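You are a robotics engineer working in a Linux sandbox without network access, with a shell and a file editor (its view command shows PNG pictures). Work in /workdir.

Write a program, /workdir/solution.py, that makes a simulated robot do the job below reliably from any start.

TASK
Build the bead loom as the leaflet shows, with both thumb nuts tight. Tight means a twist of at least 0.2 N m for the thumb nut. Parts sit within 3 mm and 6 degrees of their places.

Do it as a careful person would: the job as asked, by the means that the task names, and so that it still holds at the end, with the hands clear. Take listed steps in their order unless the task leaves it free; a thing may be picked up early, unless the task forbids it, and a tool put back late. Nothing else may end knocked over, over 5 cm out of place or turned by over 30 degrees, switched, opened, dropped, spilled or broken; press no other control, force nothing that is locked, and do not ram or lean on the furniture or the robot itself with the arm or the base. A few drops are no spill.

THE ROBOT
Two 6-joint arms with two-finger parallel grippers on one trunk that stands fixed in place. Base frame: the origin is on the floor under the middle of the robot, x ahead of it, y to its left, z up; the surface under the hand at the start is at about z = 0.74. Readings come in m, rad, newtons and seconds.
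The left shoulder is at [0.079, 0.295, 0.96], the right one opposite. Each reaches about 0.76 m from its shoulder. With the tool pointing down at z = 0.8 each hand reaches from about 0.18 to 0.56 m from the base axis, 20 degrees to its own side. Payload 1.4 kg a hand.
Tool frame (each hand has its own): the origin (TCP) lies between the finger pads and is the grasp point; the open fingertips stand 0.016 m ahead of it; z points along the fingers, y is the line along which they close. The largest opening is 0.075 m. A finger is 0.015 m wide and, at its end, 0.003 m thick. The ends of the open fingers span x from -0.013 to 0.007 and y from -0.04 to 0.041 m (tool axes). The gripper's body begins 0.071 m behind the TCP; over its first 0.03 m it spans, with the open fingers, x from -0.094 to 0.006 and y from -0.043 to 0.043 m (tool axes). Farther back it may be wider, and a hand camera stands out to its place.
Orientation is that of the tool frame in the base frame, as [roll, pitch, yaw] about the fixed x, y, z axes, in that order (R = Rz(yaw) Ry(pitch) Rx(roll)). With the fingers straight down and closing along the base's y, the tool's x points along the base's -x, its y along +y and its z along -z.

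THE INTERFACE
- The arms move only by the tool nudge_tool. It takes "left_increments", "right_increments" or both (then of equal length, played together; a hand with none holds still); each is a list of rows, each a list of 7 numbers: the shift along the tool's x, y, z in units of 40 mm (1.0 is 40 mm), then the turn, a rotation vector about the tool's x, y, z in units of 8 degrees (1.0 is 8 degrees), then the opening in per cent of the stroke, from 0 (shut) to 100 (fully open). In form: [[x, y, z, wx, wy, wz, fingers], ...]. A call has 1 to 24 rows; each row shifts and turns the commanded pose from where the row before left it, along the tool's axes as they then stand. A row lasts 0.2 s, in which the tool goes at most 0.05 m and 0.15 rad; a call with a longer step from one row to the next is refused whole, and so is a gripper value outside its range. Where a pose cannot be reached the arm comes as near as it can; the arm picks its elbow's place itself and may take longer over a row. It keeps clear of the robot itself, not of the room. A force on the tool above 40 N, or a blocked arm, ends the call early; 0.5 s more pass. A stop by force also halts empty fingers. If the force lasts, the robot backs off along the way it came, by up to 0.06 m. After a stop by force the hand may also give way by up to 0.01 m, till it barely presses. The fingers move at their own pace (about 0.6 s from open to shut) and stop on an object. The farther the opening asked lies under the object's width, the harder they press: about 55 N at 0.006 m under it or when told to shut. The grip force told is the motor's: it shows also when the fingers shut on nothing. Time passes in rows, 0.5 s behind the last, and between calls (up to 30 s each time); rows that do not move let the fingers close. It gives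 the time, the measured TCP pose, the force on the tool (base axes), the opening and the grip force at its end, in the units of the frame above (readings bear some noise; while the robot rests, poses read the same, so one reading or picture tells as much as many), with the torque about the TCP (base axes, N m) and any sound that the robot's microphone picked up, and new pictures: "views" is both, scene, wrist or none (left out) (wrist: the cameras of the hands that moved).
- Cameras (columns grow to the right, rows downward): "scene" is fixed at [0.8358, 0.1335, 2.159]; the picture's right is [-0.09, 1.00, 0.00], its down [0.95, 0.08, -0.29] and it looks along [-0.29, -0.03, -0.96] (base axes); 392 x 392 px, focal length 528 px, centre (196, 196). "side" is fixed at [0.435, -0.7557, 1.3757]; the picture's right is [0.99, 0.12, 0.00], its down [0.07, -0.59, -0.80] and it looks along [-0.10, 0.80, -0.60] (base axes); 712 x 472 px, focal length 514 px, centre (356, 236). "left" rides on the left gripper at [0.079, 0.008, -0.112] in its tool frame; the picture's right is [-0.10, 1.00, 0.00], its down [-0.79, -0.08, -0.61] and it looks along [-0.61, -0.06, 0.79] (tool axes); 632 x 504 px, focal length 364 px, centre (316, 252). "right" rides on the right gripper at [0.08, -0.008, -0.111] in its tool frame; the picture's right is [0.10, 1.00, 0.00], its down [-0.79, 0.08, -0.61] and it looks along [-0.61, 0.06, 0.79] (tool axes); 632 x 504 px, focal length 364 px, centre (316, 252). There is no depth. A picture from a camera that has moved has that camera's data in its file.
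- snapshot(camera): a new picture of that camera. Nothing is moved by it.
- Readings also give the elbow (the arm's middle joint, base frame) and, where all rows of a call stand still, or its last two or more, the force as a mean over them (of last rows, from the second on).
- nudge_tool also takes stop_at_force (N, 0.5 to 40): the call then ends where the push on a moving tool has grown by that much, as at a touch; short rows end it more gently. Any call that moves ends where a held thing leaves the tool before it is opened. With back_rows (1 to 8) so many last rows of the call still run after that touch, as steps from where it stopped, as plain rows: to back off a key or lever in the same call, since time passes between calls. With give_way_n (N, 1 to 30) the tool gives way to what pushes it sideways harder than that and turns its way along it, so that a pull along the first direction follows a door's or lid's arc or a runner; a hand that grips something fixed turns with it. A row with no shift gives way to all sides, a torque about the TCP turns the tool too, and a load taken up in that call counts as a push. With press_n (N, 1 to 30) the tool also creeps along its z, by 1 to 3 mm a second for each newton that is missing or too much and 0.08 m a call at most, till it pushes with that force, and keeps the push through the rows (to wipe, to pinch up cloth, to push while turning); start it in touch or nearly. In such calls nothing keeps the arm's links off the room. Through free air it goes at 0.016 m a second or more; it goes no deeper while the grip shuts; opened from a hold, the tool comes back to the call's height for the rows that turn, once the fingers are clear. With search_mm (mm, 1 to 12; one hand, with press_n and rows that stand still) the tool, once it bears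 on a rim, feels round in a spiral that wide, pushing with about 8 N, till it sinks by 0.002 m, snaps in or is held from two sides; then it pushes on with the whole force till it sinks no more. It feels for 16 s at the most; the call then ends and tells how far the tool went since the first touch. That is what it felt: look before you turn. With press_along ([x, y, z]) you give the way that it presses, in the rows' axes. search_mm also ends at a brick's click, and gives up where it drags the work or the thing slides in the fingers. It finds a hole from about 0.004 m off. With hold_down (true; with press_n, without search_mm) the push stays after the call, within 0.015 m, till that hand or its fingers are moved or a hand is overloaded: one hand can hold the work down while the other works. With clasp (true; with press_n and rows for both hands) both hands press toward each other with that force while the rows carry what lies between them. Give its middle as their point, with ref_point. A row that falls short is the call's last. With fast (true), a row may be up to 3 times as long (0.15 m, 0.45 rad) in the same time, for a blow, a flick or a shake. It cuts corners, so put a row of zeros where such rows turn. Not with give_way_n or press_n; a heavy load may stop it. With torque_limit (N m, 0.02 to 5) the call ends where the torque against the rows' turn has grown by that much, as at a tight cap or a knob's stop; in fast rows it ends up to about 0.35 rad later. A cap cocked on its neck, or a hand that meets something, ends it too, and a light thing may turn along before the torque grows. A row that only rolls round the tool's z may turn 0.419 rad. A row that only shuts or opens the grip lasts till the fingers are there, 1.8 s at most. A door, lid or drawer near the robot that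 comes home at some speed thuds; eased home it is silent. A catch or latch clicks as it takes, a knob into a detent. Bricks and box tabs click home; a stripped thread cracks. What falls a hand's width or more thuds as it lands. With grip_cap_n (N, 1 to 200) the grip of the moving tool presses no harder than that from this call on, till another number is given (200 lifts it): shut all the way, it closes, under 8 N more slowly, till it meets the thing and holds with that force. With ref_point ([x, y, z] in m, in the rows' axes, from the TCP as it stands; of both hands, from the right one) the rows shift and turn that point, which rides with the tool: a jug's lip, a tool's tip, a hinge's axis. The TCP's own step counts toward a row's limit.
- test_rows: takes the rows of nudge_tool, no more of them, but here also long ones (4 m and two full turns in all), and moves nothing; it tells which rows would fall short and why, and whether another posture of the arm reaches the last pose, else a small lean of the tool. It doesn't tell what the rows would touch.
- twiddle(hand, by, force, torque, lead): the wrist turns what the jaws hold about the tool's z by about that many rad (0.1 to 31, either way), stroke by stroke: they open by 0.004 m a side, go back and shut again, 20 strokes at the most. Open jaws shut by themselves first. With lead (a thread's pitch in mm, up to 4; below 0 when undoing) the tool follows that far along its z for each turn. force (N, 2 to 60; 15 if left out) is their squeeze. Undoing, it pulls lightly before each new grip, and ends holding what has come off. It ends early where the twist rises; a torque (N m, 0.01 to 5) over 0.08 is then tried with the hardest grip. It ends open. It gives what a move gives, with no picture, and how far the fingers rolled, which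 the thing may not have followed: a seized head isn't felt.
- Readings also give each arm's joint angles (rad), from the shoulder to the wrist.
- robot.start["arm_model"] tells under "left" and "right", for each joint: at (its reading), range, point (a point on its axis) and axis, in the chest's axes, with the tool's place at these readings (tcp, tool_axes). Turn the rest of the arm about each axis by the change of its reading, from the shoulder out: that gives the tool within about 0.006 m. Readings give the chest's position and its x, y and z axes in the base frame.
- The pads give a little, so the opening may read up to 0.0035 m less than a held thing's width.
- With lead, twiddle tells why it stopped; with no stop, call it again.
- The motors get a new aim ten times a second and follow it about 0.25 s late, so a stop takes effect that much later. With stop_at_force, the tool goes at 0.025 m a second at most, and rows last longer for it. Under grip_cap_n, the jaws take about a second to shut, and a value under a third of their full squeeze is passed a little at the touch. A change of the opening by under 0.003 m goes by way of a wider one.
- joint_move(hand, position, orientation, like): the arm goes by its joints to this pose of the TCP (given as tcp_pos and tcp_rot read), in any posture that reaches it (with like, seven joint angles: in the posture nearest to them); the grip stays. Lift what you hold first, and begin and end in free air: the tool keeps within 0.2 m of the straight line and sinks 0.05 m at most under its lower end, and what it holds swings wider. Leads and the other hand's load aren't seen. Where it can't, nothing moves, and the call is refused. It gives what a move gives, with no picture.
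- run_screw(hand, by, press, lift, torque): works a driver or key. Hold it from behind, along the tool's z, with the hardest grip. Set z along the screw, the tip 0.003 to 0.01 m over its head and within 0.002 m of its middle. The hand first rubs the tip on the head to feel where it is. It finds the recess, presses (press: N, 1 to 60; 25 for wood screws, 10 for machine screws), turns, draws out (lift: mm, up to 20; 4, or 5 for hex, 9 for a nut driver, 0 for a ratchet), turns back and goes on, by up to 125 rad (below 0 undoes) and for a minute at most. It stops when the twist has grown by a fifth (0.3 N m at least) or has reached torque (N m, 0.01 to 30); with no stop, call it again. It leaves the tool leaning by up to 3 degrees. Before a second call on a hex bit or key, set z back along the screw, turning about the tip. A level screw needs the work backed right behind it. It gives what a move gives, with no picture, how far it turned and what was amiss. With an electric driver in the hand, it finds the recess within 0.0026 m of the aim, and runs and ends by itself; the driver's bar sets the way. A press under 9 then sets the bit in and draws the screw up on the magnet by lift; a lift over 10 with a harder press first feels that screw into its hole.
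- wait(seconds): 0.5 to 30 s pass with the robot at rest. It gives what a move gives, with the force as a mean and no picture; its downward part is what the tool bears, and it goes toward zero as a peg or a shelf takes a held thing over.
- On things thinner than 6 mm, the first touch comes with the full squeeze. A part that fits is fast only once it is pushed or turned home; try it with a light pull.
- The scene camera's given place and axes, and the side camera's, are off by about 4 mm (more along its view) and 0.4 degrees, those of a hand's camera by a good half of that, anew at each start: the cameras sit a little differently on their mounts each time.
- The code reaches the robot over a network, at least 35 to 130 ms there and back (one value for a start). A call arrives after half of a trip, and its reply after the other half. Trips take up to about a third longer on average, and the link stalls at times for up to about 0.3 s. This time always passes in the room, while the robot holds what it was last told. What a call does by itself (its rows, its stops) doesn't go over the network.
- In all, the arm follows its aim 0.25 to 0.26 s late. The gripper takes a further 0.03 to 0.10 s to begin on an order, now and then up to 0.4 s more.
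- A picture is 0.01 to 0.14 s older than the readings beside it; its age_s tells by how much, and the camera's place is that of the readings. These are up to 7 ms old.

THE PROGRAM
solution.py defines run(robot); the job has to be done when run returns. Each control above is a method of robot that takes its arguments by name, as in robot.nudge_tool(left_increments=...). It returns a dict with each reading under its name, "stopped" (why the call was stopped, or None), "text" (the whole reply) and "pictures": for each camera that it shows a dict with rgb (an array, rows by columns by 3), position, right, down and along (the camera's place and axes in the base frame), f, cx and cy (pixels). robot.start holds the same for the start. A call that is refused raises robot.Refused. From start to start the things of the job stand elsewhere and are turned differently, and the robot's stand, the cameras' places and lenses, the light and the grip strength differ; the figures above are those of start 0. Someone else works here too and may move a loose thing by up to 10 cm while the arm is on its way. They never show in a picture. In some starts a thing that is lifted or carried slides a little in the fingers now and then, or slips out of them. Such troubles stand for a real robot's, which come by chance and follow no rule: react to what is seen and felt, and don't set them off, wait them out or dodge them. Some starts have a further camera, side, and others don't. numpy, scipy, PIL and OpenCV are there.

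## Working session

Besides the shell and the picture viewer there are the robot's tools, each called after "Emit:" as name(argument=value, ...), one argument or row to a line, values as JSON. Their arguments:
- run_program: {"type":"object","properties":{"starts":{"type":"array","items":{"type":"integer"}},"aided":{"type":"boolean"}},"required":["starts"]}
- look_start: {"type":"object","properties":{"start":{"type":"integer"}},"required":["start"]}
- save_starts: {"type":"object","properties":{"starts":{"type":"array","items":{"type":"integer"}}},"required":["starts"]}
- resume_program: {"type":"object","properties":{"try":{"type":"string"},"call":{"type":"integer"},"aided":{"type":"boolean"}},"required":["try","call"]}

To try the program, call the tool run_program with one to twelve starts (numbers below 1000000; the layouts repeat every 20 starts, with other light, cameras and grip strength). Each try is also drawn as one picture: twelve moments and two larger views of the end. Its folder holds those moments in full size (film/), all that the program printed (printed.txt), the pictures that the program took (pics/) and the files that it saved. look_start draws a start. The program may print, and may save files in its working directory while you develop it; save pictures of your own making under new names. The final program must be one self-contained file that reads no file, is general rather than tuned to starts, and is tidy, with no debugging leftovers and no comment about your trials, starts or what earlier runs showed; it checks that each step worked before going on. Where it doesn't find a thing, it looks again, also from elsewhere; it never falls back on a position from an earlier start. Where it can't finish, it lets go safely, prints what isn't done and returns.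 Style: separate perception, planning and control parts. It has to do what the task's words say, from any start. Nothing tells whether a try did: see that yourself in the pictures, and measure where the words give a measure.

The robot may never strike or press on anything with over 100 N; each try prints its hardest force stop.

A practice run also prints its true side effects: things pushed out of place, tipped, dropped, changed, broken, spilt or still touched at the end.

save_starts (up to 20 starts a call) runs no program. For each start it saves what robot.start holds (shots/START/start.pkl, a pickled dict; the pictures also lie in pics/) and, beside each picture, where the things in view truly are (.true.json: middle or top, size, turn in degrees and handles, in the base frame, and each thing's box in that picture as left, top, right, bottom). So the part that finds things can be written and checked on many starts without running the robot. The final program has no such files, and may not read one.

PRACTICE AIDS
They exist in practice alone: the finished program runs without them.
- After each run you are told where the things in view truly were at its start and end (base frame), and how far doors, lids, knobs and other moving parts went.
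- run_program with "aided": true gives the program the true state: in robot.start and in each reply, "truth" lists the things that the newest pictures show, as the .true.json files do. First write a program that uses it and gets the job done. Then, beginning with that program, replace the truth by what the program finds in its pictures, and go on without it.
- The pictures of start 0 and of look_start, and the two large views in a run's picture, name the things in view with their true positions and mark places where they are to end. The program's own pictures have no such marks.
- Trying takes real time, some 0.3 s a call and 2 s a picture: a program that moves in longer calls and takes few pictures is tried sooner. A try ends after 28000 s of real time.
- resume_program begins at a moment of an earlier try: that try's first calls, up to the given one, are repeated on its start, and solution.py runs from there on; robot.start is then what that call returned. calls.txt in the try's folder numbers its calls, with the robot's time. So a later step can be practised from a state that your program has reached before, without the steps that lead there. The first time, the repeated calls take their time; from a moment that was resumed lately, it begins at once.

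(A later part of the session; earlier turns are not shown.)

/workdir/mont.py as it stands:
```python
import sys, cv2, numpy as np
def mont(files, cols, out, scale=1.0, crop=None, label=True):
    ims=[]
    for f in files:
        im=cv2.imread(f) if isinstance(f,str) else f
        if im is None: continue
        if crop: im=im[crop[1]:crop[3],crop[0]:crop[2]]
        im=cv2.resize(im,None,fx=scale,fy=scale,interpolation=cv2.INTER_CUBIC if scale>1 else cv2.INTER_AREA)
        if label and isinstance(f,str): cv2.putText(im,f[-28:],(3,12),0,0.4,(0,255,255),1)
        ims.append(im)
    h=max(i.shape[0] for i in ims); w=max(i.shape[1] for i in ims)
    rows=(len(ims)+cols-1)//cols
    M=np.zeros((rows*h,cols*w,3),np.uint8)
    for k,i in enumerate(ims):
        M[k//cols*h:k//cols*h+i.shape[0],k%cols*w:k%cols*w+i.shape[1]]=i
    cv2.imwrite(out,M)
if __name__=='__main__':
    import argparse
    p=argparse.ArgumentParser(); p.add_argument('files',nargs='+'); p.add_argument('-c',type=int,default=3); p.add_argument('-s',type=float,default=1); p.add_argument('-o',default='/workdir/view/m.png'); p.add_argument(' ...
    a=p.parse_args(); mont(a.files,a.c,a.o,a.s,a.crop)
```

Emit:
run_program(
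  starts=[0,6,12,17],
  aided=true,
)

```text
start 0: the program ran to its end; ended at 59 s after 28 calls; force stops 0; side effects: none; picture: runs/004_start0/film.png
truly, at the start (base frame, m): loom base middle [0.484, 0.113, 0.766], turned -87.0 degrees; loom cheek middle [0.34, 0.316, 0.785], turned -28.0 degrees; loom cheek middle [0.318, 0.274, 0.785], turned -28.0 degrees; warp roller middle [0.477, 0.393, 0.76], turned -68.0 degrees; spring reed middle [0.496, 0.348, 0.76], turned -67.0 degrees; clamp bar middle [0.398, 0.493, 0.745], turned -55.0 degrees; teal thread spool middle [0.328, -0.241, 0.758], turned -130.0 degrees; loom cheek middle [0.388, -0.114, 0.785], turned -26.0 degrees; loom cheek middle [0.367, -0.157, 0.785], turned -26.0 degrees; warp roller middle [0.54, -0.146, 0.76], turned -113.0 degrees; spring reed middle [0.521, -0.191, 0.76], turned -113.0 degrees; clamp bar middle [0.444, -0.33, 0.745], turned 99.0 degrees; red thread spool middle [0.515, 0.507, 0.758], turned 176.0 degrees; thumb nut middle [0.593, 0.283, 0.747], turned -158.0 degrees; thumb nut middle [0.351, 0.13, 0.747], turned -156.0 degrees; cheek stand middle [0.337, 0.291, 0.748], turned -28.0 degrees
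truly, at the end (base frame, m): loom base middle [0.484, 0.113, 0.766], turned -87.0 degrees; loom cheek middle [0.34, 0.316, 0.785], turned -28.0 degrees; loom cheek middle [0.318, 0.274, 0.785], turned -28.0 degrees; warp roller middle [0.477, 0.393, 0.76], turned -68.0 degrees; spring reed middle [0.496, 0.348, 0.76], turned -67.0 degrees; clamp bar middle [0.398, 0.493, 0.745], turned -55.0 degrees; teal thread spool middle [0.328, -0.241, 0.758], turned -130.0 degrees; loom cheek middle [0.388, -0.114, 0.785], turned -26.0 degrees; loom cheek middle [0.367, -0.157, 0.785], turned -26.0 degrees; warp roller middle [0.54, -0.146, 0.76], turned -113.0 degrees; spring reed middle [0.521, -0.191, 0.76], turned -113.0 degrees; clamp bar middle [0.444, -0.33, 0.745], turned 99.0 degrees; red thread spool middle [0.515, 0.507, 0.758], turned 176.0 degrees; thumb nut middle [0.593, 0.283, 0.747], turned -158.0 degrees; thumb nut middle [0.351, 0.13, 0.747], turned -156.0 degrees; cheek stand middle [0.337, 0.291, 0.748], turned -28.0 degrees
 -8.8  10.  -11.9  24.4] None 15.2 19.9
cheek right [ 368.5 -225.1  871.1] err [ 0.7 -2.7 -4.2] dq [  3.3  25.6 -18.8  11.2  23.4  21.7] None 16.9 22.6
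cheek right [ 326.7 -230.6  870.1] err [-1.2  3.3 -2.2] dq [  7.2  22.  -13.8  17.5 -12.  -23.1] None 18.5 25.9
cheek right [ 345.5 -179.5  870.1] err [-0.3 -1.3  0.5] dq [ -7.2 -16.7  18.9 -16.7 -10.4 -15.3] None 20.2 28.6
cheek right [ 361.  -157.5  870.7] err [-1.6  1.3  1. ] dq [  3.6 -18.   20.4 -18.5  -8.3 -19. ] None 22.2 31.1
cheek right [ 314.1 -158.1  870.1] err [-3.5 -0.3 -3.1] dq [ -3.7  19.4 -13.3  24.6 -18.5 -11.1] None 23.9 33.4
cheek right [ 361.6 -154.4  870.7] err [-0.4 -1.   0.5] dq [  5.5 -16.3  17.6 -18.6  12.8 -17.6] None 25.7 36.0
cheek right [ 354.6 -137.   872.5] err [ 1.4  1.6 -4.8] dq [ -5.8  28.3 -16.8   0.9 -16.4 -26.1] None 27.3 38.4
skip cheek -70 30 0.24000000000000005
skip roller 90 0 0.24500000000000005
roller right [ 507.4 -245.   872.9] err [-2.2  1.2  2.5] dq [  6.5 -23.6  28.3 -22.7  11.6  20. ] None 31.7 41.8
roller right [ 504.1 -184.8  872.5] err [-1.3  1.1  3.6] dq [ -0.5 -28.4  35.  -25.3 -14.4 -21.1] None 33.4 43.7
skip roller 0 0 0.24500000000000005
roller right [ 457.2 -148.6  871.6] err [-2.5 -1.1 -9.1] dq [ -3.3  30.  -14.4  18.3 -13.8 -22.3] None 35.4 45.5
roller right [ 504.4 -127.6  872.5] err [1.2 2.2 4.6] dq [  8.  -26.9  30.3 -32.6   9.8 -19. ] None 37.2 47.6
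bar right [ 437.3 -344.5  853.6] err [-5.1  1.  -6.8] dq [ 6.2 19.5  2.3  6.4 11.3 24.1] None 40.4 50.8
bar right [ 428.1 -331.5  853.6] err [-0.2  0.9  3.1] dq [  8.1 -19.2  16.1 -11.6   7.2 -21.5] None 42.9 53.7
bar right [ 365.  -332.4  853.3] err [-3.8  2.  -3.7] dq [ 10.7  20.2 -13.9  29.   13.   11.5] None 44.5 56.0
bar right [ 416.5 -304.8  853.4] err [-0.7 -1.3  1.6] dq [ -7.3 -20.6  23.5 -24.7 -12.  -23.3] None 46.5 57.9
spool right [ 323.8 -250.1  852.9] err [ 4.4  0.2 -3.8] dq [ -2.2  23.7 -12.5 -12.6   7.6  22.3] None 50.1 60.8
spool right [ 318.  -241.9  852.9] err [-0.8 -0.6 -1.4] dq [  7.5  -3.2   9.4  -9.8   8.3 -24.1] None 52.5 64.5
spool right [ 263.9 -242.7  853. ] err [-2.7 -0.7  0.1] dq [ -7.6   6.4  -9.6  22.1 -15.4 -19.7] None 54.2 66.9
spool right [ 306.7 -221.2  853.9] err [-1.7 -0.8 -0.5] dq [  7.6 -14.1  16.8 -15.   10.7 -19.8] None 56.2 69.6
skip nut 60 0 0.23500000000000007
skip nut 0 0 0.23500000000000007
nut right [275.7 127.8 852. ] err [-5.9  0.8  4.3] dq [  6.5 -33.   40.4 -23.9 -13.6  22. ] None 58.7 72.9
skip nut -45 10 0.24000000000000007
wall 1797961424.2120261

start 6: the program ran to its end; ended at 64 s after 30 calls; force stops 0; side effects: none; picture: runs/004_start6/film.png
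truly, at the start (base frame, m): loom base middle [0.515, 0.035, 0.766], turned 91.0 degrees; loom cheek middle [0.342, 0.232, 0.785], turned -3.0 degrees; loom cheek middle [0.34, 0.184, 0.785], turned -3.0 degrees; warp roller middle [0.519, 0.349, 0.76], turned -69.0 degrees; spring reed middle [0.536, 0.304, 0.76], turned -69.0 degrees; clamp bar middle [0.408, 0.444, 0.745], turned -11.0 degrees; teal thread spool middle [0.443, -0.389, 0.758], turned 121.0 degrees; loom cheek middle [0.335, -0.127, 0.785], turned 10.0 degrees; loom cheek middle [0.344, -0.175, 0.785], turned 10.0 degrees; warp roller middle [0.569, -0.254, 0.76], turned -102.0 degrees; spring reed middle [0.559, -0.301, 0.76], turned -102.0 degrees; clamp bar middle [0.404, -0.266, 0.745], turned 115.0 degrees; red thread spool middle [0.588, 0.483, 0.758], turned 162.0 degrees; thumb nut middle [0.38, -0.036, 0.747], turned -104.0 degrees; thumb nut middle [0.279, -0.263, 0.747], turned -91.0 degrees; cheek stand middle [0.348, -0.149, 0.748], turned 10.0 degrees
truly, at the end (base frame, m): loom base middle [0.515, 0.035, 0.766], turned 91.0 degrees; loom cheek middle [0.342, 0.232, 0.785], turned -3.0 degrees; loom cheek middle [0.34, 0.184, 0.785], turned -3.0 degrees; warp roller middle [0.519, 0.349, 0.76], turned -69.0 degrees; spring reed middle [0.536, 0.304, 0.76], turned -69.0 degrees; clamp bar middle [0.408, 0.444, 0.745], turned -11.0 degrees; teal thread spool middle [0.443, -0.389, 0.758], turned 121.0 degrees; loom cheek middle [0.335, -0.127, 0.785], turned 10.0 degrees; loom cheek middle [0.344, -0.175, 0.785], turned 10.0 degrees; warp roller middle [0.569, -0.254, 0.76], turned -102.0 degrees; spring reed middle [0.559, -0.301, 0.76], turned -102.0 degrees; clamp bar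 middle [0.404, -0.266, 0.745], turned 115.0 degrees; red thread spool middle [0.588, 0.483, 0.758], turned 162.0 degrees; thumb nut middle [0.38, -0.036, 0.747], turned -104.0 degrees; thumb nut middle [0.279, -0.263, 0.747], turned -91.0 degrees; cheek stand middle [0.348, -0.149, 0.748], turned 10.0 degrees
 right [ 303.7 -248.6  870.1] err [-0.2  2.7  0.2] dq [  9.5  12.5 -13.4  16.9  -4.8 -20.2] None 18.3 25.9
cheek right [ 322.5 -197.5  870.1] err [-2.   0.1 -0.5] dq [ -4.7 -20.8  25.9 -21.1 -16.6 -17.4] None 19.9 28.6
cheek right [ 338.  -175.5  870.7] err [-2.6  1.3  0.8] dq [  2.4 -19.5  22.  -17.  -13.5 -20.2] None 21.9 31.1
cheek right [ 291.1 -176.1  870.1] err [-1.5  0.1 -0.2] dq [ -6.7  18.8 -22.2  30.1 -17.5  -8.3] None 23.5 33.6
cheek right [ 338.6 -172.4  870.7] err [-1.5 -2.1  0.7] dq [  3.1 -17.6  17.5 -12.6  11.4 -18. ] None 25.4 36.6
cheek right [ 331.6 -155.   872.5] err [ 0.6  0.6 -2.4] dq [ -8.1  17.   -9.7   0.7 -16.7 -24.2] None 27.1 39.1
skip cheek -70 30 0.24000000000000005
skip roller 90 0 0.24500000000000005
roller right [ 536.4 -353.   872.9] err [-1.1  0.7  5.2] dq [  6.8 -29.6  29.5 -22.5  17.5  23. ] None 31.3 43.6
roller right [ 533.1 -292.8  872.5] err [-6.2  2.  -8.5] dq [  0.6   4.1  25.6  -2.5 -14.9 -23. ] None 32.9 45.8
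skip roller 0 0 0.24500000000000005
roller right [ 486.2 -256.6  871.6] err [-2.1 -2.2 -7.6] dq [ -8.1  23.9 -10.4  14.6 -15.8 -25.1] None 34.9 47.8
roller right [ 533.4 -235.6  872.5] err [ 0.4 -2.3  5.2] dq [ -7.1 -34.4  42.3 -34.4 -10.6 -21.6] None 36.7 50.3
bar right [ 397.3 -280.5  853.6] err [-3.2 -3.3 -5.3] dq [-5.1 21.7 -4.5  8.  10.1 22.8] None 40.0 53.8
bar right [ 388.1 -267.5  853.6] err [-1.9  0.9  0.3] dq [ 10.6 -10.2  13.4  -7.4  10.9 -14.9] None 42.4 56.3
bar right [ 325.  -268.4  853.3] err [-1.4  0.  -2.2] dq [ -6.   21.4 -15.9  20.6 -13.1  -8.3] None 44.0 58.3
bar right [ 376.5 -240.8  853.4] err [-2.2  1.   0.4] dq [  3.4 -17.   21.  -17.8  -3.7 -16.1] None 46.0 60.9
spool right [ 438.8 -398.1  852.9] err [-2.3  3.   3.6] dq [  8.8 -22.8  21.9 -10.9   7.1  22.4] None 49.6 65.3
spool right [ 433.  -389.9  852.9] err [-1.9  2.4  3.6] dq [  9.7 -26.   26.7 -12.4   6.1 -17.9] None 52.1 69.1
spool right [ 378.9 -390.7  853. ] err [-2.8  2.  -4. ] dq [ 10.   19.2 -12.4  23.6  15.9   8.8] None 53.7 71.8
spool right [ 421.7 -369.2  853.9] err [-2.3 -1.4  2.1] dq [ -5.8 -24.2  27.1 -21.5  -6.3 -21. ] None 55.7 74.3
nut right [ 273.1 -275.7  851. ] err [ 3.5 -1.5 -1.1] dq [ -5.7  13.   -7.5 -10.   10.4  19.9] None 59.3 77.9
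nut right [ 265.1 -264.3  851. ] err [-2.2  0.1 -1.3] dq [ 13.9  -5.9  11.9  -7.7  10.9 -15.7] None 61.7 80.8
skip nut 0 25 0.26000000000000006
nut right [ 253.5 -239.6  851.2] err [-1.1  0.3 -0.9] dq [ -5.1   9.1  -2.8   1.1 -12.5 -22.6] None 63.8 83.0
wall 1797961434.7286322

start 12: the program ran to its end; ended at 62 s after 30 calls; force stops 0; side effects: none; picture: runs/004_start12/film.png
truly, at the start (base frame, m): loom base middle [0.474, 0.084, 0.766], turned -88.0 degrees; loom cheek middle [0.304, 0.389, 0.785], turned -24.0 degrees; loom cheek middle [0.285, 0.345, 0.785], turned -24.0 degrees; warp roller middle [0.533, 0.358, 0.76], turned -95.0 degrees; spring reed middle [0.528, 0.31, 0.76], turned -95.0 degrees; clamp bar middle [0.431, 0.486, 0.745], turned 52.0 degrees; teal thread spool middle [0.278, -0.4, 0.758], turned -35.0 degrees; loom cheek middle [0.323, -0.179, 0.785], turned 8.0 degrees; loom cheek middle [0.329, -0.226, 0.785], turned 8.0 degrees; warp roller middle [0.46, -0.152, 0.76], turned -87.0 degrees; spring reed middle [0.462, -0.2, 0.76], turned -87.0 degrees; clamp bar middle [0.598, -0.244, 0.745], turned -18.0 degrees; red thread spool middle [0.288, 0.076, 0.758], turned 83.0 degrees; thumb nut middle [0.259, 0.27, 0.747], turned 147.0 degrees; thumb nut middle [0.459, -0.285, 0.747], turned -84.0 degrees; cheek stand middle [0.303, 0.364, 0.748], turned -24.0 degrees
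truly, at the end (base frame, m): loom base middle [0.474, 0.084, 0.766], turned -88.0 degrees; loom cheek middle [0.304, 0.389, 0.785], turned -24.0 degrees; loom cheek middle [0.285, 0.345, 0.785], turned -24.0 degrees; warp roller middle [0.533, 0.358, 0.76], turned -95.0 degrees; spring reed middle [0.528, 0.31, 0.76], turned -95.0 degrees; clamp bar middle [0.431, 0.486, 0.745], turned 52.0 degrees; teal thread spool middle [0.278, -0.4, 0.758], turned -35.0 degrees; loom cheek middle [0.323, -0.179, 0.785], turned 8.0 degrees; loom cheek middle [0.329, -0.226, 0.785], turned 8.0 degrees; warp roller middle [0.46, -0.152, 0.76], turned -87.0 degrees; spring reed middle [0.462, -0.2, 0.76], turned -87.0 degrees; clamp bar middle [0.598, -0.244, 0.745], turned -18.0 degrees; red thread spool middle [0.288, 0.076, 0.758], turned 83.0 degrees; thumb nut middle [0.259, 0.27, 0.747], turned 147.0 degrees; thumb nut middle [0.459, -0.285, 0.747], turned -84.0 degrees; roller rest middle [0.461, -0.175, 0.751], turned -87.0 degrees
ight [ 288.7 -299.6  870.1] err [-2.2 -1.4 -1. ] dq [  2.5   6.5  -6.4  19.2  13.5 -26.1] None 18.6 25.0
cheek right [ 307.5 -248.5  870.1] err [-4.9  0.8 -3.3] dq [ -0.6 -12.   26.  -12.1 -15.9 -21.4] None 20.2 27.6
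cheek right [ 323.  -226.5  870.7] err [-2.7  0.4 -0.2] dq [ -3.4 -13.9  18.2 -11.  -16.5 -19. ] None 22.4 30.3
cheek right [ 276.1 -227.1  870.1] err [-1.8  0.6  0.2] dq [ -6.    9.2 -11.8  19.1 -18.  -10.8] None 24.1 32.9
cheek right [ 323.6 -223.4  870.7] err [-1.1 -1.6 -1.1] dq [  3.7 -15.4  20.5 -20.8  10.8 -17.4] None 25.9 35.2
cheek right [ 316.6 -206.   872.5] err [ 1.3  1.6 -1.7] dq [ -5.2  22.3 -16.2   4.4 -16.4 -24.9] None 27.6 37.5
cheek right [ 304.3 -162.5  871.1] err [-6.4  2.2 -2.3] dq [  3.5 -14.3  22.2 -15.9 -26.7 -23.7] None 29.0 39.7
roller right [ 461.7 -169.9  873.2] err [-1.1 -0.4  3.7] dq [  1.9 -18.9  16.9 -12.2   6.5  21. ] None 34.1 44.8
roller right [ 427.4 -251.   872.9] err [ 0.7 -3.3 -4.5] dq [  2.   26.9 -24.8  20.6  25.3  12.9] None 35.9 47.4
roller right [ 424.1 -190.8  872.5] err [-0.8  2.7  1.9] dq [  0.9 -15.5  15.5 -13.9 -19.3 -19.7] None 37.6 49.4
roller right [ 442.1 -153.7  873.2] err [-0.9 -0.8  4.2] dq [ -5.3 -25.   24.3 -15.5 -14.3 -17.9] None 39.6 52.0
roller right [ 377.2 -154.6  871.6] err [-2.9 -0.9 -2.8] dq [ -7.6  17.4 -16.9  29.7 -22.6 -14.9] None 41.3 54.8
roller right [ 424.4 -133.6  872.5] err [-0.6 -0.5  3.5] dq [  4.8 -21.5  18.8 -16.   10.3 -16.7] None 43.1 56.8
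skip bar 60 0 0.24000000000000007
skip bar 0 0 0.24000000000000007
bar right [ 519.  -246.4  853.3] err [ 3.9 -1.5 13.1] dq [ -1.4 -16.6 -24.2  24.7  13.8  22.7] None 45.0 58.5
skip bar -45 10 0.24500000000000008
spool right [ 273.8 -409.1  852.9] err [ 1.4  3.6 -3. ] dq [  3.4   6.6   3.5 -13.8 -16.6  26. ] None 47.6 61.2
spool right [ 268.  -400.9  852.9] err [-2.8  3.6 -2.7] dq [  5.2 -10.7  23.7 -13.4 -11.7 -21.4] None 50.1 64.4
skip spool 0 25 0.24500000000000008
spool right [ 256.7 -380.2  853.9] err [ 0.4  2.9 -0.2] dq [  4.4  13.5 -10.6  12.  -16.3 -20.2] None 52.1 67.6
nut right [ 453.1 -297.7  851. ] err [-0.  -1.3  3.2] dq [ -2.  -13.9   9.3  -9.6   7.   25.6] None 55.8 72.4
nut right [ 445.1 -286.3  851. ] err [-1.1  0.8  3. ] dq [  6.  -17.3  15.1  -7.8   3.7 -20.6] None 58.3 75.3
nut right [ 383.7 -287.2  852. ] err [-1.5  0.9 -2.7] dq [  0.7  22.9 -22.4  30.6  -7.1  -9.4] None 59.9 77.4
nut right [ 433.5 -261.6  851.2] err [0.3 0.4 1.8] dq [ -3.  -11.5  10.4 -13.3 -12.3 -20.3] None 62.0 80.6
wall 1797961432.275331

start 17: the program ran to its end; ended at 73 s after 37 calls; force stops 0; side effects: none; picture: runs/004_start17/film.png
truly, at the start (base frame, m): loom base middle [0.472, 0.047, 0.766], turned -86.0 degrees; loom cheek middle [0.396, 0.32, 0.785], turned 5.0 degrees; loom cheek middle [0.4, 0.272, 0.785], turned 5.0 degrees; warp roller middle [0.656, 0.3, 0.76], turned -69.0 degrees; spring reed middle [0.673, 0.255, 0.76], turned -69.0 degrees; clamp bar middle [0.373, 0.476, 0.745], turned -88.0 degrees; teal thread spool middle [0.387, -0.353, 0.758], turned -19.0 degrees; loom cheek middle [0.361, -0.215, 0.785], turned 24.0 degrees; loom cheek middle [0.38, -0.259, 0.785], turned 24.0 degrees; warp roller middle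 [0.519, -0.178, 0.76], turned -87.0 degrees; spring reed middle [0.522, -0.226, 0.76], turned -87.0 degrees; clamp bar middle [0.328, -0.073, 0.745], turned -10.0 degrees; red thread spool middle [0.329, 0.388, 0.758], turned 117.0 degrees; thumb nut middle [0.322, 0.16, 0.747], turned 96.0 degrees; thumb nut middle [0.588, -0.022, 0.747], turned -159.0 degrees; cheek stand middle [0.379, -0.233, 0.748], turned 24.0 degrees
truly, at the end (base frame, m): loom base middle [0.472, 0.047, 0.766], turned -86.0 degrees; loom cheek middle [0.396, 0.32, 0.785], turned 5.0 degrees; loom cheek middle [0.4, 0.272, 0.785], turned 5.0 degrees; warp roller middle [0.656, 0.3, 0.76], turned -69.0 degrees; spring reed middle [0.673, 0.255, 0.76], turned -69.0 degrees; clamp bar middle [0.373, 0.476, 0.745], turned -88.0 degrees; teal thread spool middle [0.387, -0.353, 0.758], turned -19.0 degrees; loom cheek middle [0.361, -0.215, 0.785], turned 24.0 degrees; loom cheek middle [0.38, -0.259, 0.785], turned 24.0 degrees; warp roller middle [0.519, -0.178, 0.76], turned -87.0 degrees; spring reed middle [0.522, -0.226, 0.76], turned -87.0 degrees; clamp bar middle [0.328, -0.073, 0.745], turned -10.0 degrees; red thread spool middle [0.329, 0.388, 0.758], turned 117.0 degrees; thumb nut middle [0.322, 0.16, 0.747], turned 96.0 degrees; thumb nut middle [0.588, -0.022, 0.747], turned -159.0 degrees; roller rest middle [0.52, -0.201, 0.751], turned -87.0 degrees
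  9.7  18.  -13.6  14.2  20.9 -19.9] None 29.4 42.0
cheek right [ 358.5 -281.5  870.1] err [-2.   1.6 -0.9] dq [ -2.1 -18.7  26.6 -21.4 -17.  -18. ] None 31.0 44.3
cheek right [ 374.  -259.5  870.7] err [-1.8 -0.5 -0.4] dq [ -8.  -15.4  22.4 -17.7 -18.7 -20.6] None 32.9 46.8
cheek right [ 327.1 -260.1  870.1] err [-1.3 -0.4 -1.6] dq [-10.   14.8 -11.1  16.3 -18.5 -13.8] None 34.5 49.1
cheek right [ 374.6 -256.4  870.7] err [-1.3 -1.1 -1.5] dq [  6.7 -16.9  26.2 -26.7  15.4 -14.4] None 36.2 51.8
cheek right [ 367.6 -239.   872.5] err [-1.3  0.8 -3. ] dq [ -6.2  14.9  -4.6   2.4 -19.1 -23.6] None 37.8 53.6
cheek right [ 355.3 -195.5  871.1] err [-5.5  0.9 -1.5] dq [ -6.  -21.2  27.9 -20.3 -30.2 -30.3] None 39.1 55.2
roller right [ 520.7 -195.9  873.2] err [-0.8  1.6  4.7] dq [  7.1 -22.7  24.  -18.1  11.1  22.1] None 44.1 59.0
roller right [ 486.4 -277.   872.9] err [-2.5 -3.2 -8.9] dq [ 2.8 18.9  0.5  3.  26.5 -5. ] None 45.8 62.0
roller right [ 483.1 -216.8  872.5] err [-0.2  1.1  3.7] dq [ -5.  -24.6  26.2 -21.6 -24.7 -24.9] None 47.4 64.3
roller right [ 501.1 -179.7  873.2] err [ 1.6 -0.4  4.1] dq [ -5.2 -25.6  29.6 -24.7 -14.3 -18.8] None 49.3 66.6
roller right [ 436.2 -180.6  871.6] err [-4.5 -0.5 -5.8] dq [ -4.1  19.6 -10.9  26.4 -17.   -5.2] None 50.9 69.6
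roller right [ 483.4 -159.6  872.5] err [-1.6  0.7  3.6] dq [  5.7 -31.6  39.3 -31.4   5.7 -16.2] None 52.6 72.2
bar right [321.3 -87.5 853.6] err [ 0.8 -1.6 -4.7] dq [ -2.5  23.9 -12.7   7.7   9.7  18.1] None 55.8 75.2
bar right [312.1 -74.5 853.6] err [-1.1 -0.1 -5.7] dq [  8.6  22.1  -7.6   1.6  10.1 -19.9] None 58.1 78.5
bar right [249.  -75.4 853.3] err [-3.1  0.3 -3.3] dq [ -4.6  16.9  -9.1  10.7 -26.1 -14.2] None 59.7 80.6
bar right [300.5 -47.8 853.4] err [-1.7 -0.9  0. ] dq [  9.  -13.7  18.5 -16.1  15.1 -13.8] None 61.6 82.7
spool right [ 382.8 -362.1  852.9] err [-4.3  1.4  0.7] dq [  7.3 -21.3  28.2 -17.5  11.2  29.8] None 65.2 86.1
spool right [ 377.  -353.9  852.9] err [-2.9  0.5  1.1] dq [  6.6 -18.2  21.3  -9.4   7.6 -18. ] None 67.5 88.4
spool right [ 322.9 -354.7  853. ] err [-2.4  0.6 -2.4] dq [ 7.7 14.1 -7.5 15.2 15.2 11. ] None 69.1 90.2
spool right [ 365.7 -333.2  853.9] err [-3.3  0.7 -0.6] dq [ -3.8 -19.9  28.6 -21.8 -12.3 -18.6] None 71.0 92.0
skip nut 60 0 0.23500000000000007
skip nut 0 0 0.23500000000000007
nut right [512.7 -24.2 852. ] err [-2.5  4.2  5.1] dq [  4.1 -33.1  44.2 -34.5 -12.6  17.7] None 73.4 94.4
skip nut -45 10 0.24000000000000007
wall 1797961448.4707673
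```

```bash
cd /workdir; ls runs; grep wall runs/00[4-7]*/printed.txt
```

```text
002_start0
003_start0
004_start0
004_start12
004_start17
004_start6
runs/004_start0/printed.txt:wall 1797961351.2393055
runs/004_start0/printed.txt:wall 1797961424.2120261
runs/004_start12/printed.txt:wall 1797961351.709226
runs/004_start12/printed.txt:wall 1797961432.275331
runs/004_start17/printed.txt:wall 1797961354.0102043
runs/004_start17/printed.txt:wall 1797961448.4707673
runs/004_start6/printed.txt:wall 1797961351.7098427
runs/004_start6/printed.txt:wall 1797961434.7286322
```

```bash
cd /workdir; python3 - <<'EOF'
import pickle,cv2,numpy as np
from mont import mont
for s in [0,6,12,17]:
    L=pickle.load(open(f'runs/004_start{s}/log.pkl','rb'))
    print(s,[(i,l[1]) for i,l in enumerate(L) if l[1]])
L=pickle.load(open(f'runs/004_start17/log.pkl','rb'))
ims=[]
for i,l in enumerate(L):
    if l[1] in('cheek','baseend'):
        im=l[3]['pictures']['right']['rgb'][:360,:,::-1].copy(); cv2.putText(im,str(i),(5,20),0,0.6,(0,255,255),2); ims.append(im)
mont(ims[:15],3,'view/m.png')
EOF
```

```text
0 [(2, 'baseend'), (3, 'baseend'), (4, 'baseend'), (5, 'base'), (6, 'base'), (7, 'cheek'), (8, 'cheek'), (9, 'cheek'), (10, 'cheek'), (11, 'cheek'), (12, 'cheek'), (13, 'cheek'), (14, 'cheek'), (15, 'roller'), (16, 'roller'), (17, 'roller'), (18, 'roller'), (19, 'bar'), (20, 'bar'), (21, 'bar'), (22, 'bar'), (23, 'spool'), (24, 'spool'), (25, 'spool'), (26, 'spool'), (27, 'nut')]
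6 [(2, 'baseend'), (3, 'baseend'), (4, 'baseend'), (5, 'base'), (6, 'base'), (7, 'cheek'), (8, 'cheek'), (9, 'cheek'), (10, 'cheek'), (11, 'cheek'), (12, 'cheek'), (13, 'cheek'), (14, 'cheek'), (15, 'roller'), (16, 'roller'), (17, 'roller'), (18, 'roller'), (19, 'bar'), (20, 'bar'), (21, 'bar'), (22, 'bar'), (23, 'spool'), (24, 'spool'), (25, 'spool'), (26, 'spool'), (27, 'nut'), (28, 'nut'), (29, 'nut')]
12 [(2, 'baseend'), (3, 'baseend'), (4, 'baseend'), (5, 'base'), (6, 'base'), (7, 'cheek'), (8, 'cheek'), (9, 'cheek'), (10, 'cheek'), (11, 'cheek'), (12, 'cheek'), (13, 'cheek'), (14, 'cheek'), (15, 'cheek'), (16, 'roller'), (17, 'roller'), (18, 'roller'), (19, 'roller'), (20, 'roller'), (21, 'roller'), (22, 'bar'), (23, 'spool'), (24, 'spool'), (25, 'spool'), (26, 'nut'), (27, 'nut'), (28, 'nut'), (29, 'nut')]
17 [(2, 'baseend'), (3, 'baseend'), (4, 'baseend'), (5, 'baseend'), (6, 'baseend'), (7, 'baseend'), (8, 'baseend'), (9, 'baseend'), (10, 'base'), (11, 'base'), (12, 'base'), (13, 'cheek'), (14, 'cheek'), (15, 'cheek'), (16, 'cheek'), (17, 'cheek'), (18, 'cheek'), (19, 'cheek'), (20, 'cheek'), (21, 'cheek'), (22, 'roller'), (23, 'roller'), (24, 'roller'), (25, 'roller'), (26, 'roller'), (27, 'roller'), (28, 'bar'), (29, 'bar'), (30, 'bar'), (31, 'bar'), (32, 'spool'), (33, 'spool'), (34, 'spool'), (35, 'spool'), (36, 'nut')]
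```

View /workdir/view/m.png

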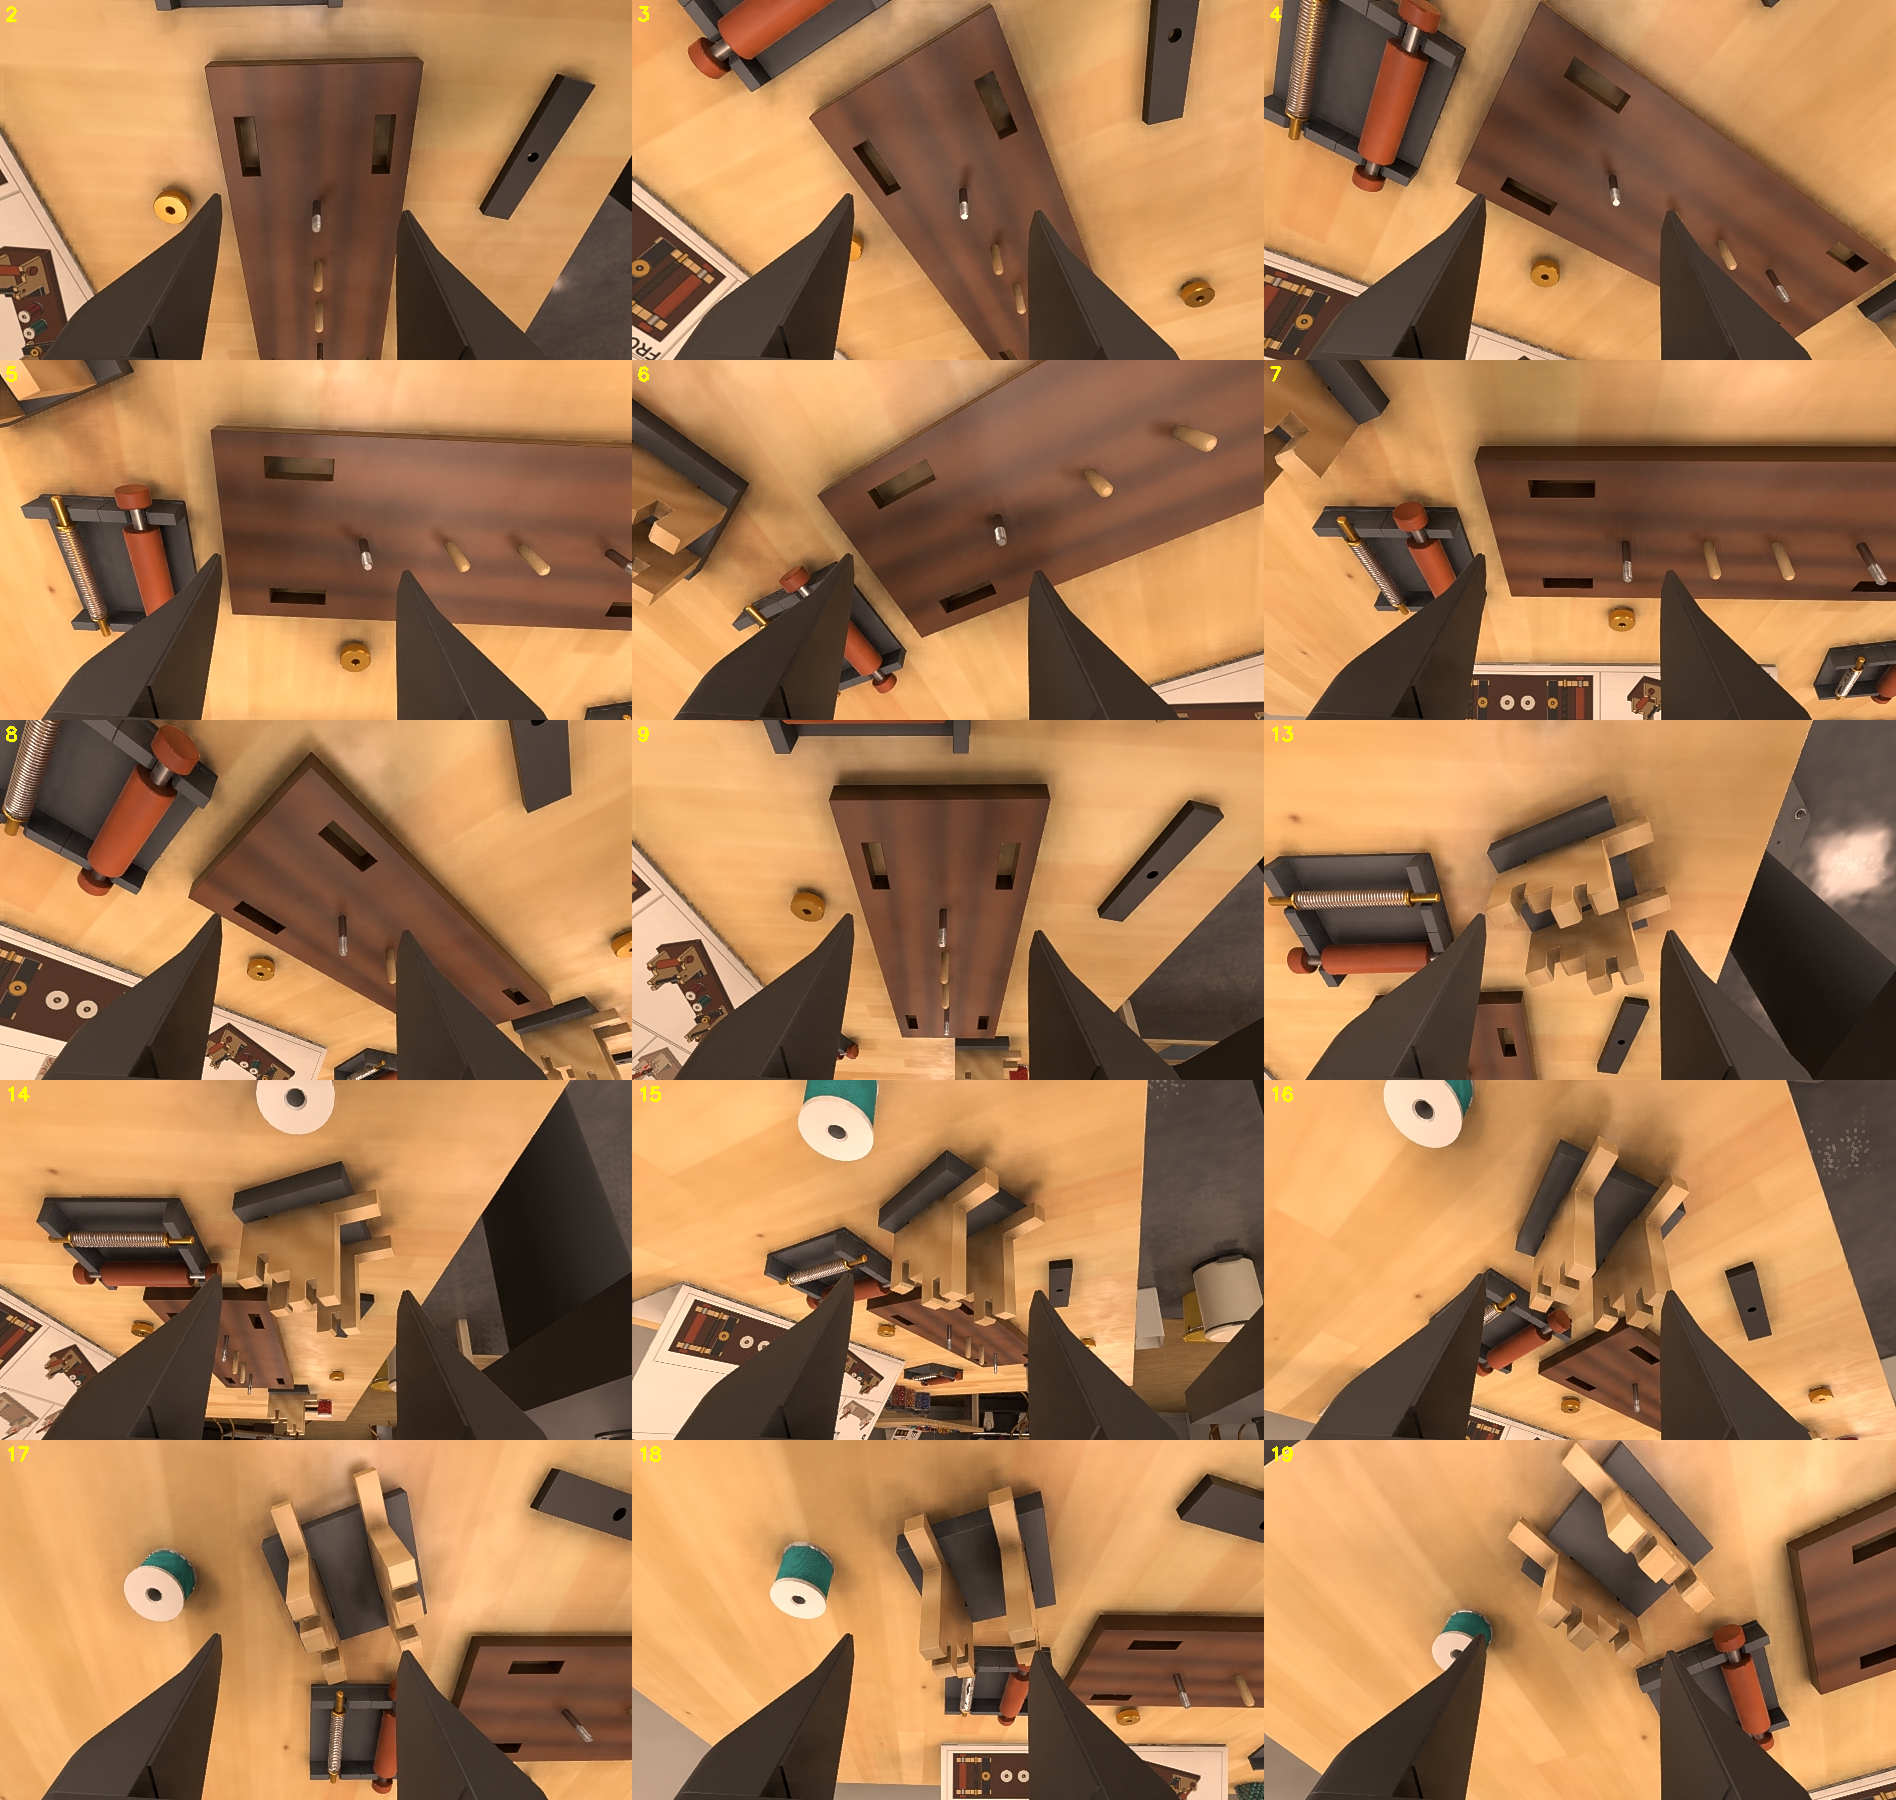

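```bash
cd /workdir; cat > dev/vz.py <<'EOF'
import pickle,cv2,numpy as np,sys
sys.path.insert(0,'/workdir')
from mont import mont
_c={}
def L(run):
    if run not in _c: _c[run]=pickle.load(open(f'/workdir/runs/{run}/log.pkl','rb'))
    return _c[run]
def crop(im,cx,cy,w,h,s,gamma=1.0,rot=False,grid=False):
    x0=max(0,int(cx-w/2)); y0=max(0,int(cy-h/2))
    c=im[y0:y0+h,x0:x0+w,::-1]
    c=(255*(c/255.)**gamma).astype(np.uint8)
    c=cv2.resize(c,None,fx=s,fy=s,interpolation=cv2.INTER_CUBIC)
    if rot: c=cv2.rotate(c,cv2.ROTATE_180)
    if grid:
        for x in range((x0//20+1)*20,x0+w,20): cv2.line(c,(int((x-x0+.5)*s),0),(int((x-x0+.5)*s),6),(255,255,0),1); cv2.putText(c,str(x),(int((x-x0)*s)-10,18),0,0.4,(255,255,0),1)
        for y in range((y0//20+1)*20,y0+h,20): cv2.line(c,(0,int((y-y0+.5)*s)),(6,int((y-y0+.5)*s)),(255,255,0),1); cv2.putText(c,str(y),(8,int((y-y0)*s)+6),0,0.4,(255,255,0),1)
    return c
EOF
python3 - <<'EOF'
import sys; sys.path.insert(0,'dev')
from vz import *
g=lambda s,i:L(f'004_start{s}')[i][3]['pictures']['right']['rgb']
mont([crop(g(17,14),315,170,200,200,3.2,1.3,True),crop(g(17,13),315,170,220,220,2.9,1.3,True),crop(g(6,8),315,170,200,200,3.2,1.3,True),crop(g(12,8),315,170,200,200,3.2,1.3,True),crop(g(0,9),315,170,200,200,3.2,1.3,True),crop(g(17,19),330,110,220,220,2.9,1.3,True)],3,'view/m.png')
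mont([crop(g(17,5),340,150,200,160,3.2,.7,True),crop(g(17,5),510,200,200,160,3.2,.7,True),crop(g(17,4),130,100,240,192,2.67,.7,True),crop(g(17,8),130,100,240,192,2.67,.7,True),crop(g(17,23),315,160,200,160,3.2,.7,True),crop(g(17,26),290,160,200,160,3.2,.7,True),crop(g(12,27),315,160,100,80,6.4,1,True),crop(g(12,28),315,160,100,80,6.4,1,True),crop(g(17,34),315,160,100,80,6.4,1,True)],3,'view/m2.png')
EOF
```

```text
(no output)
```

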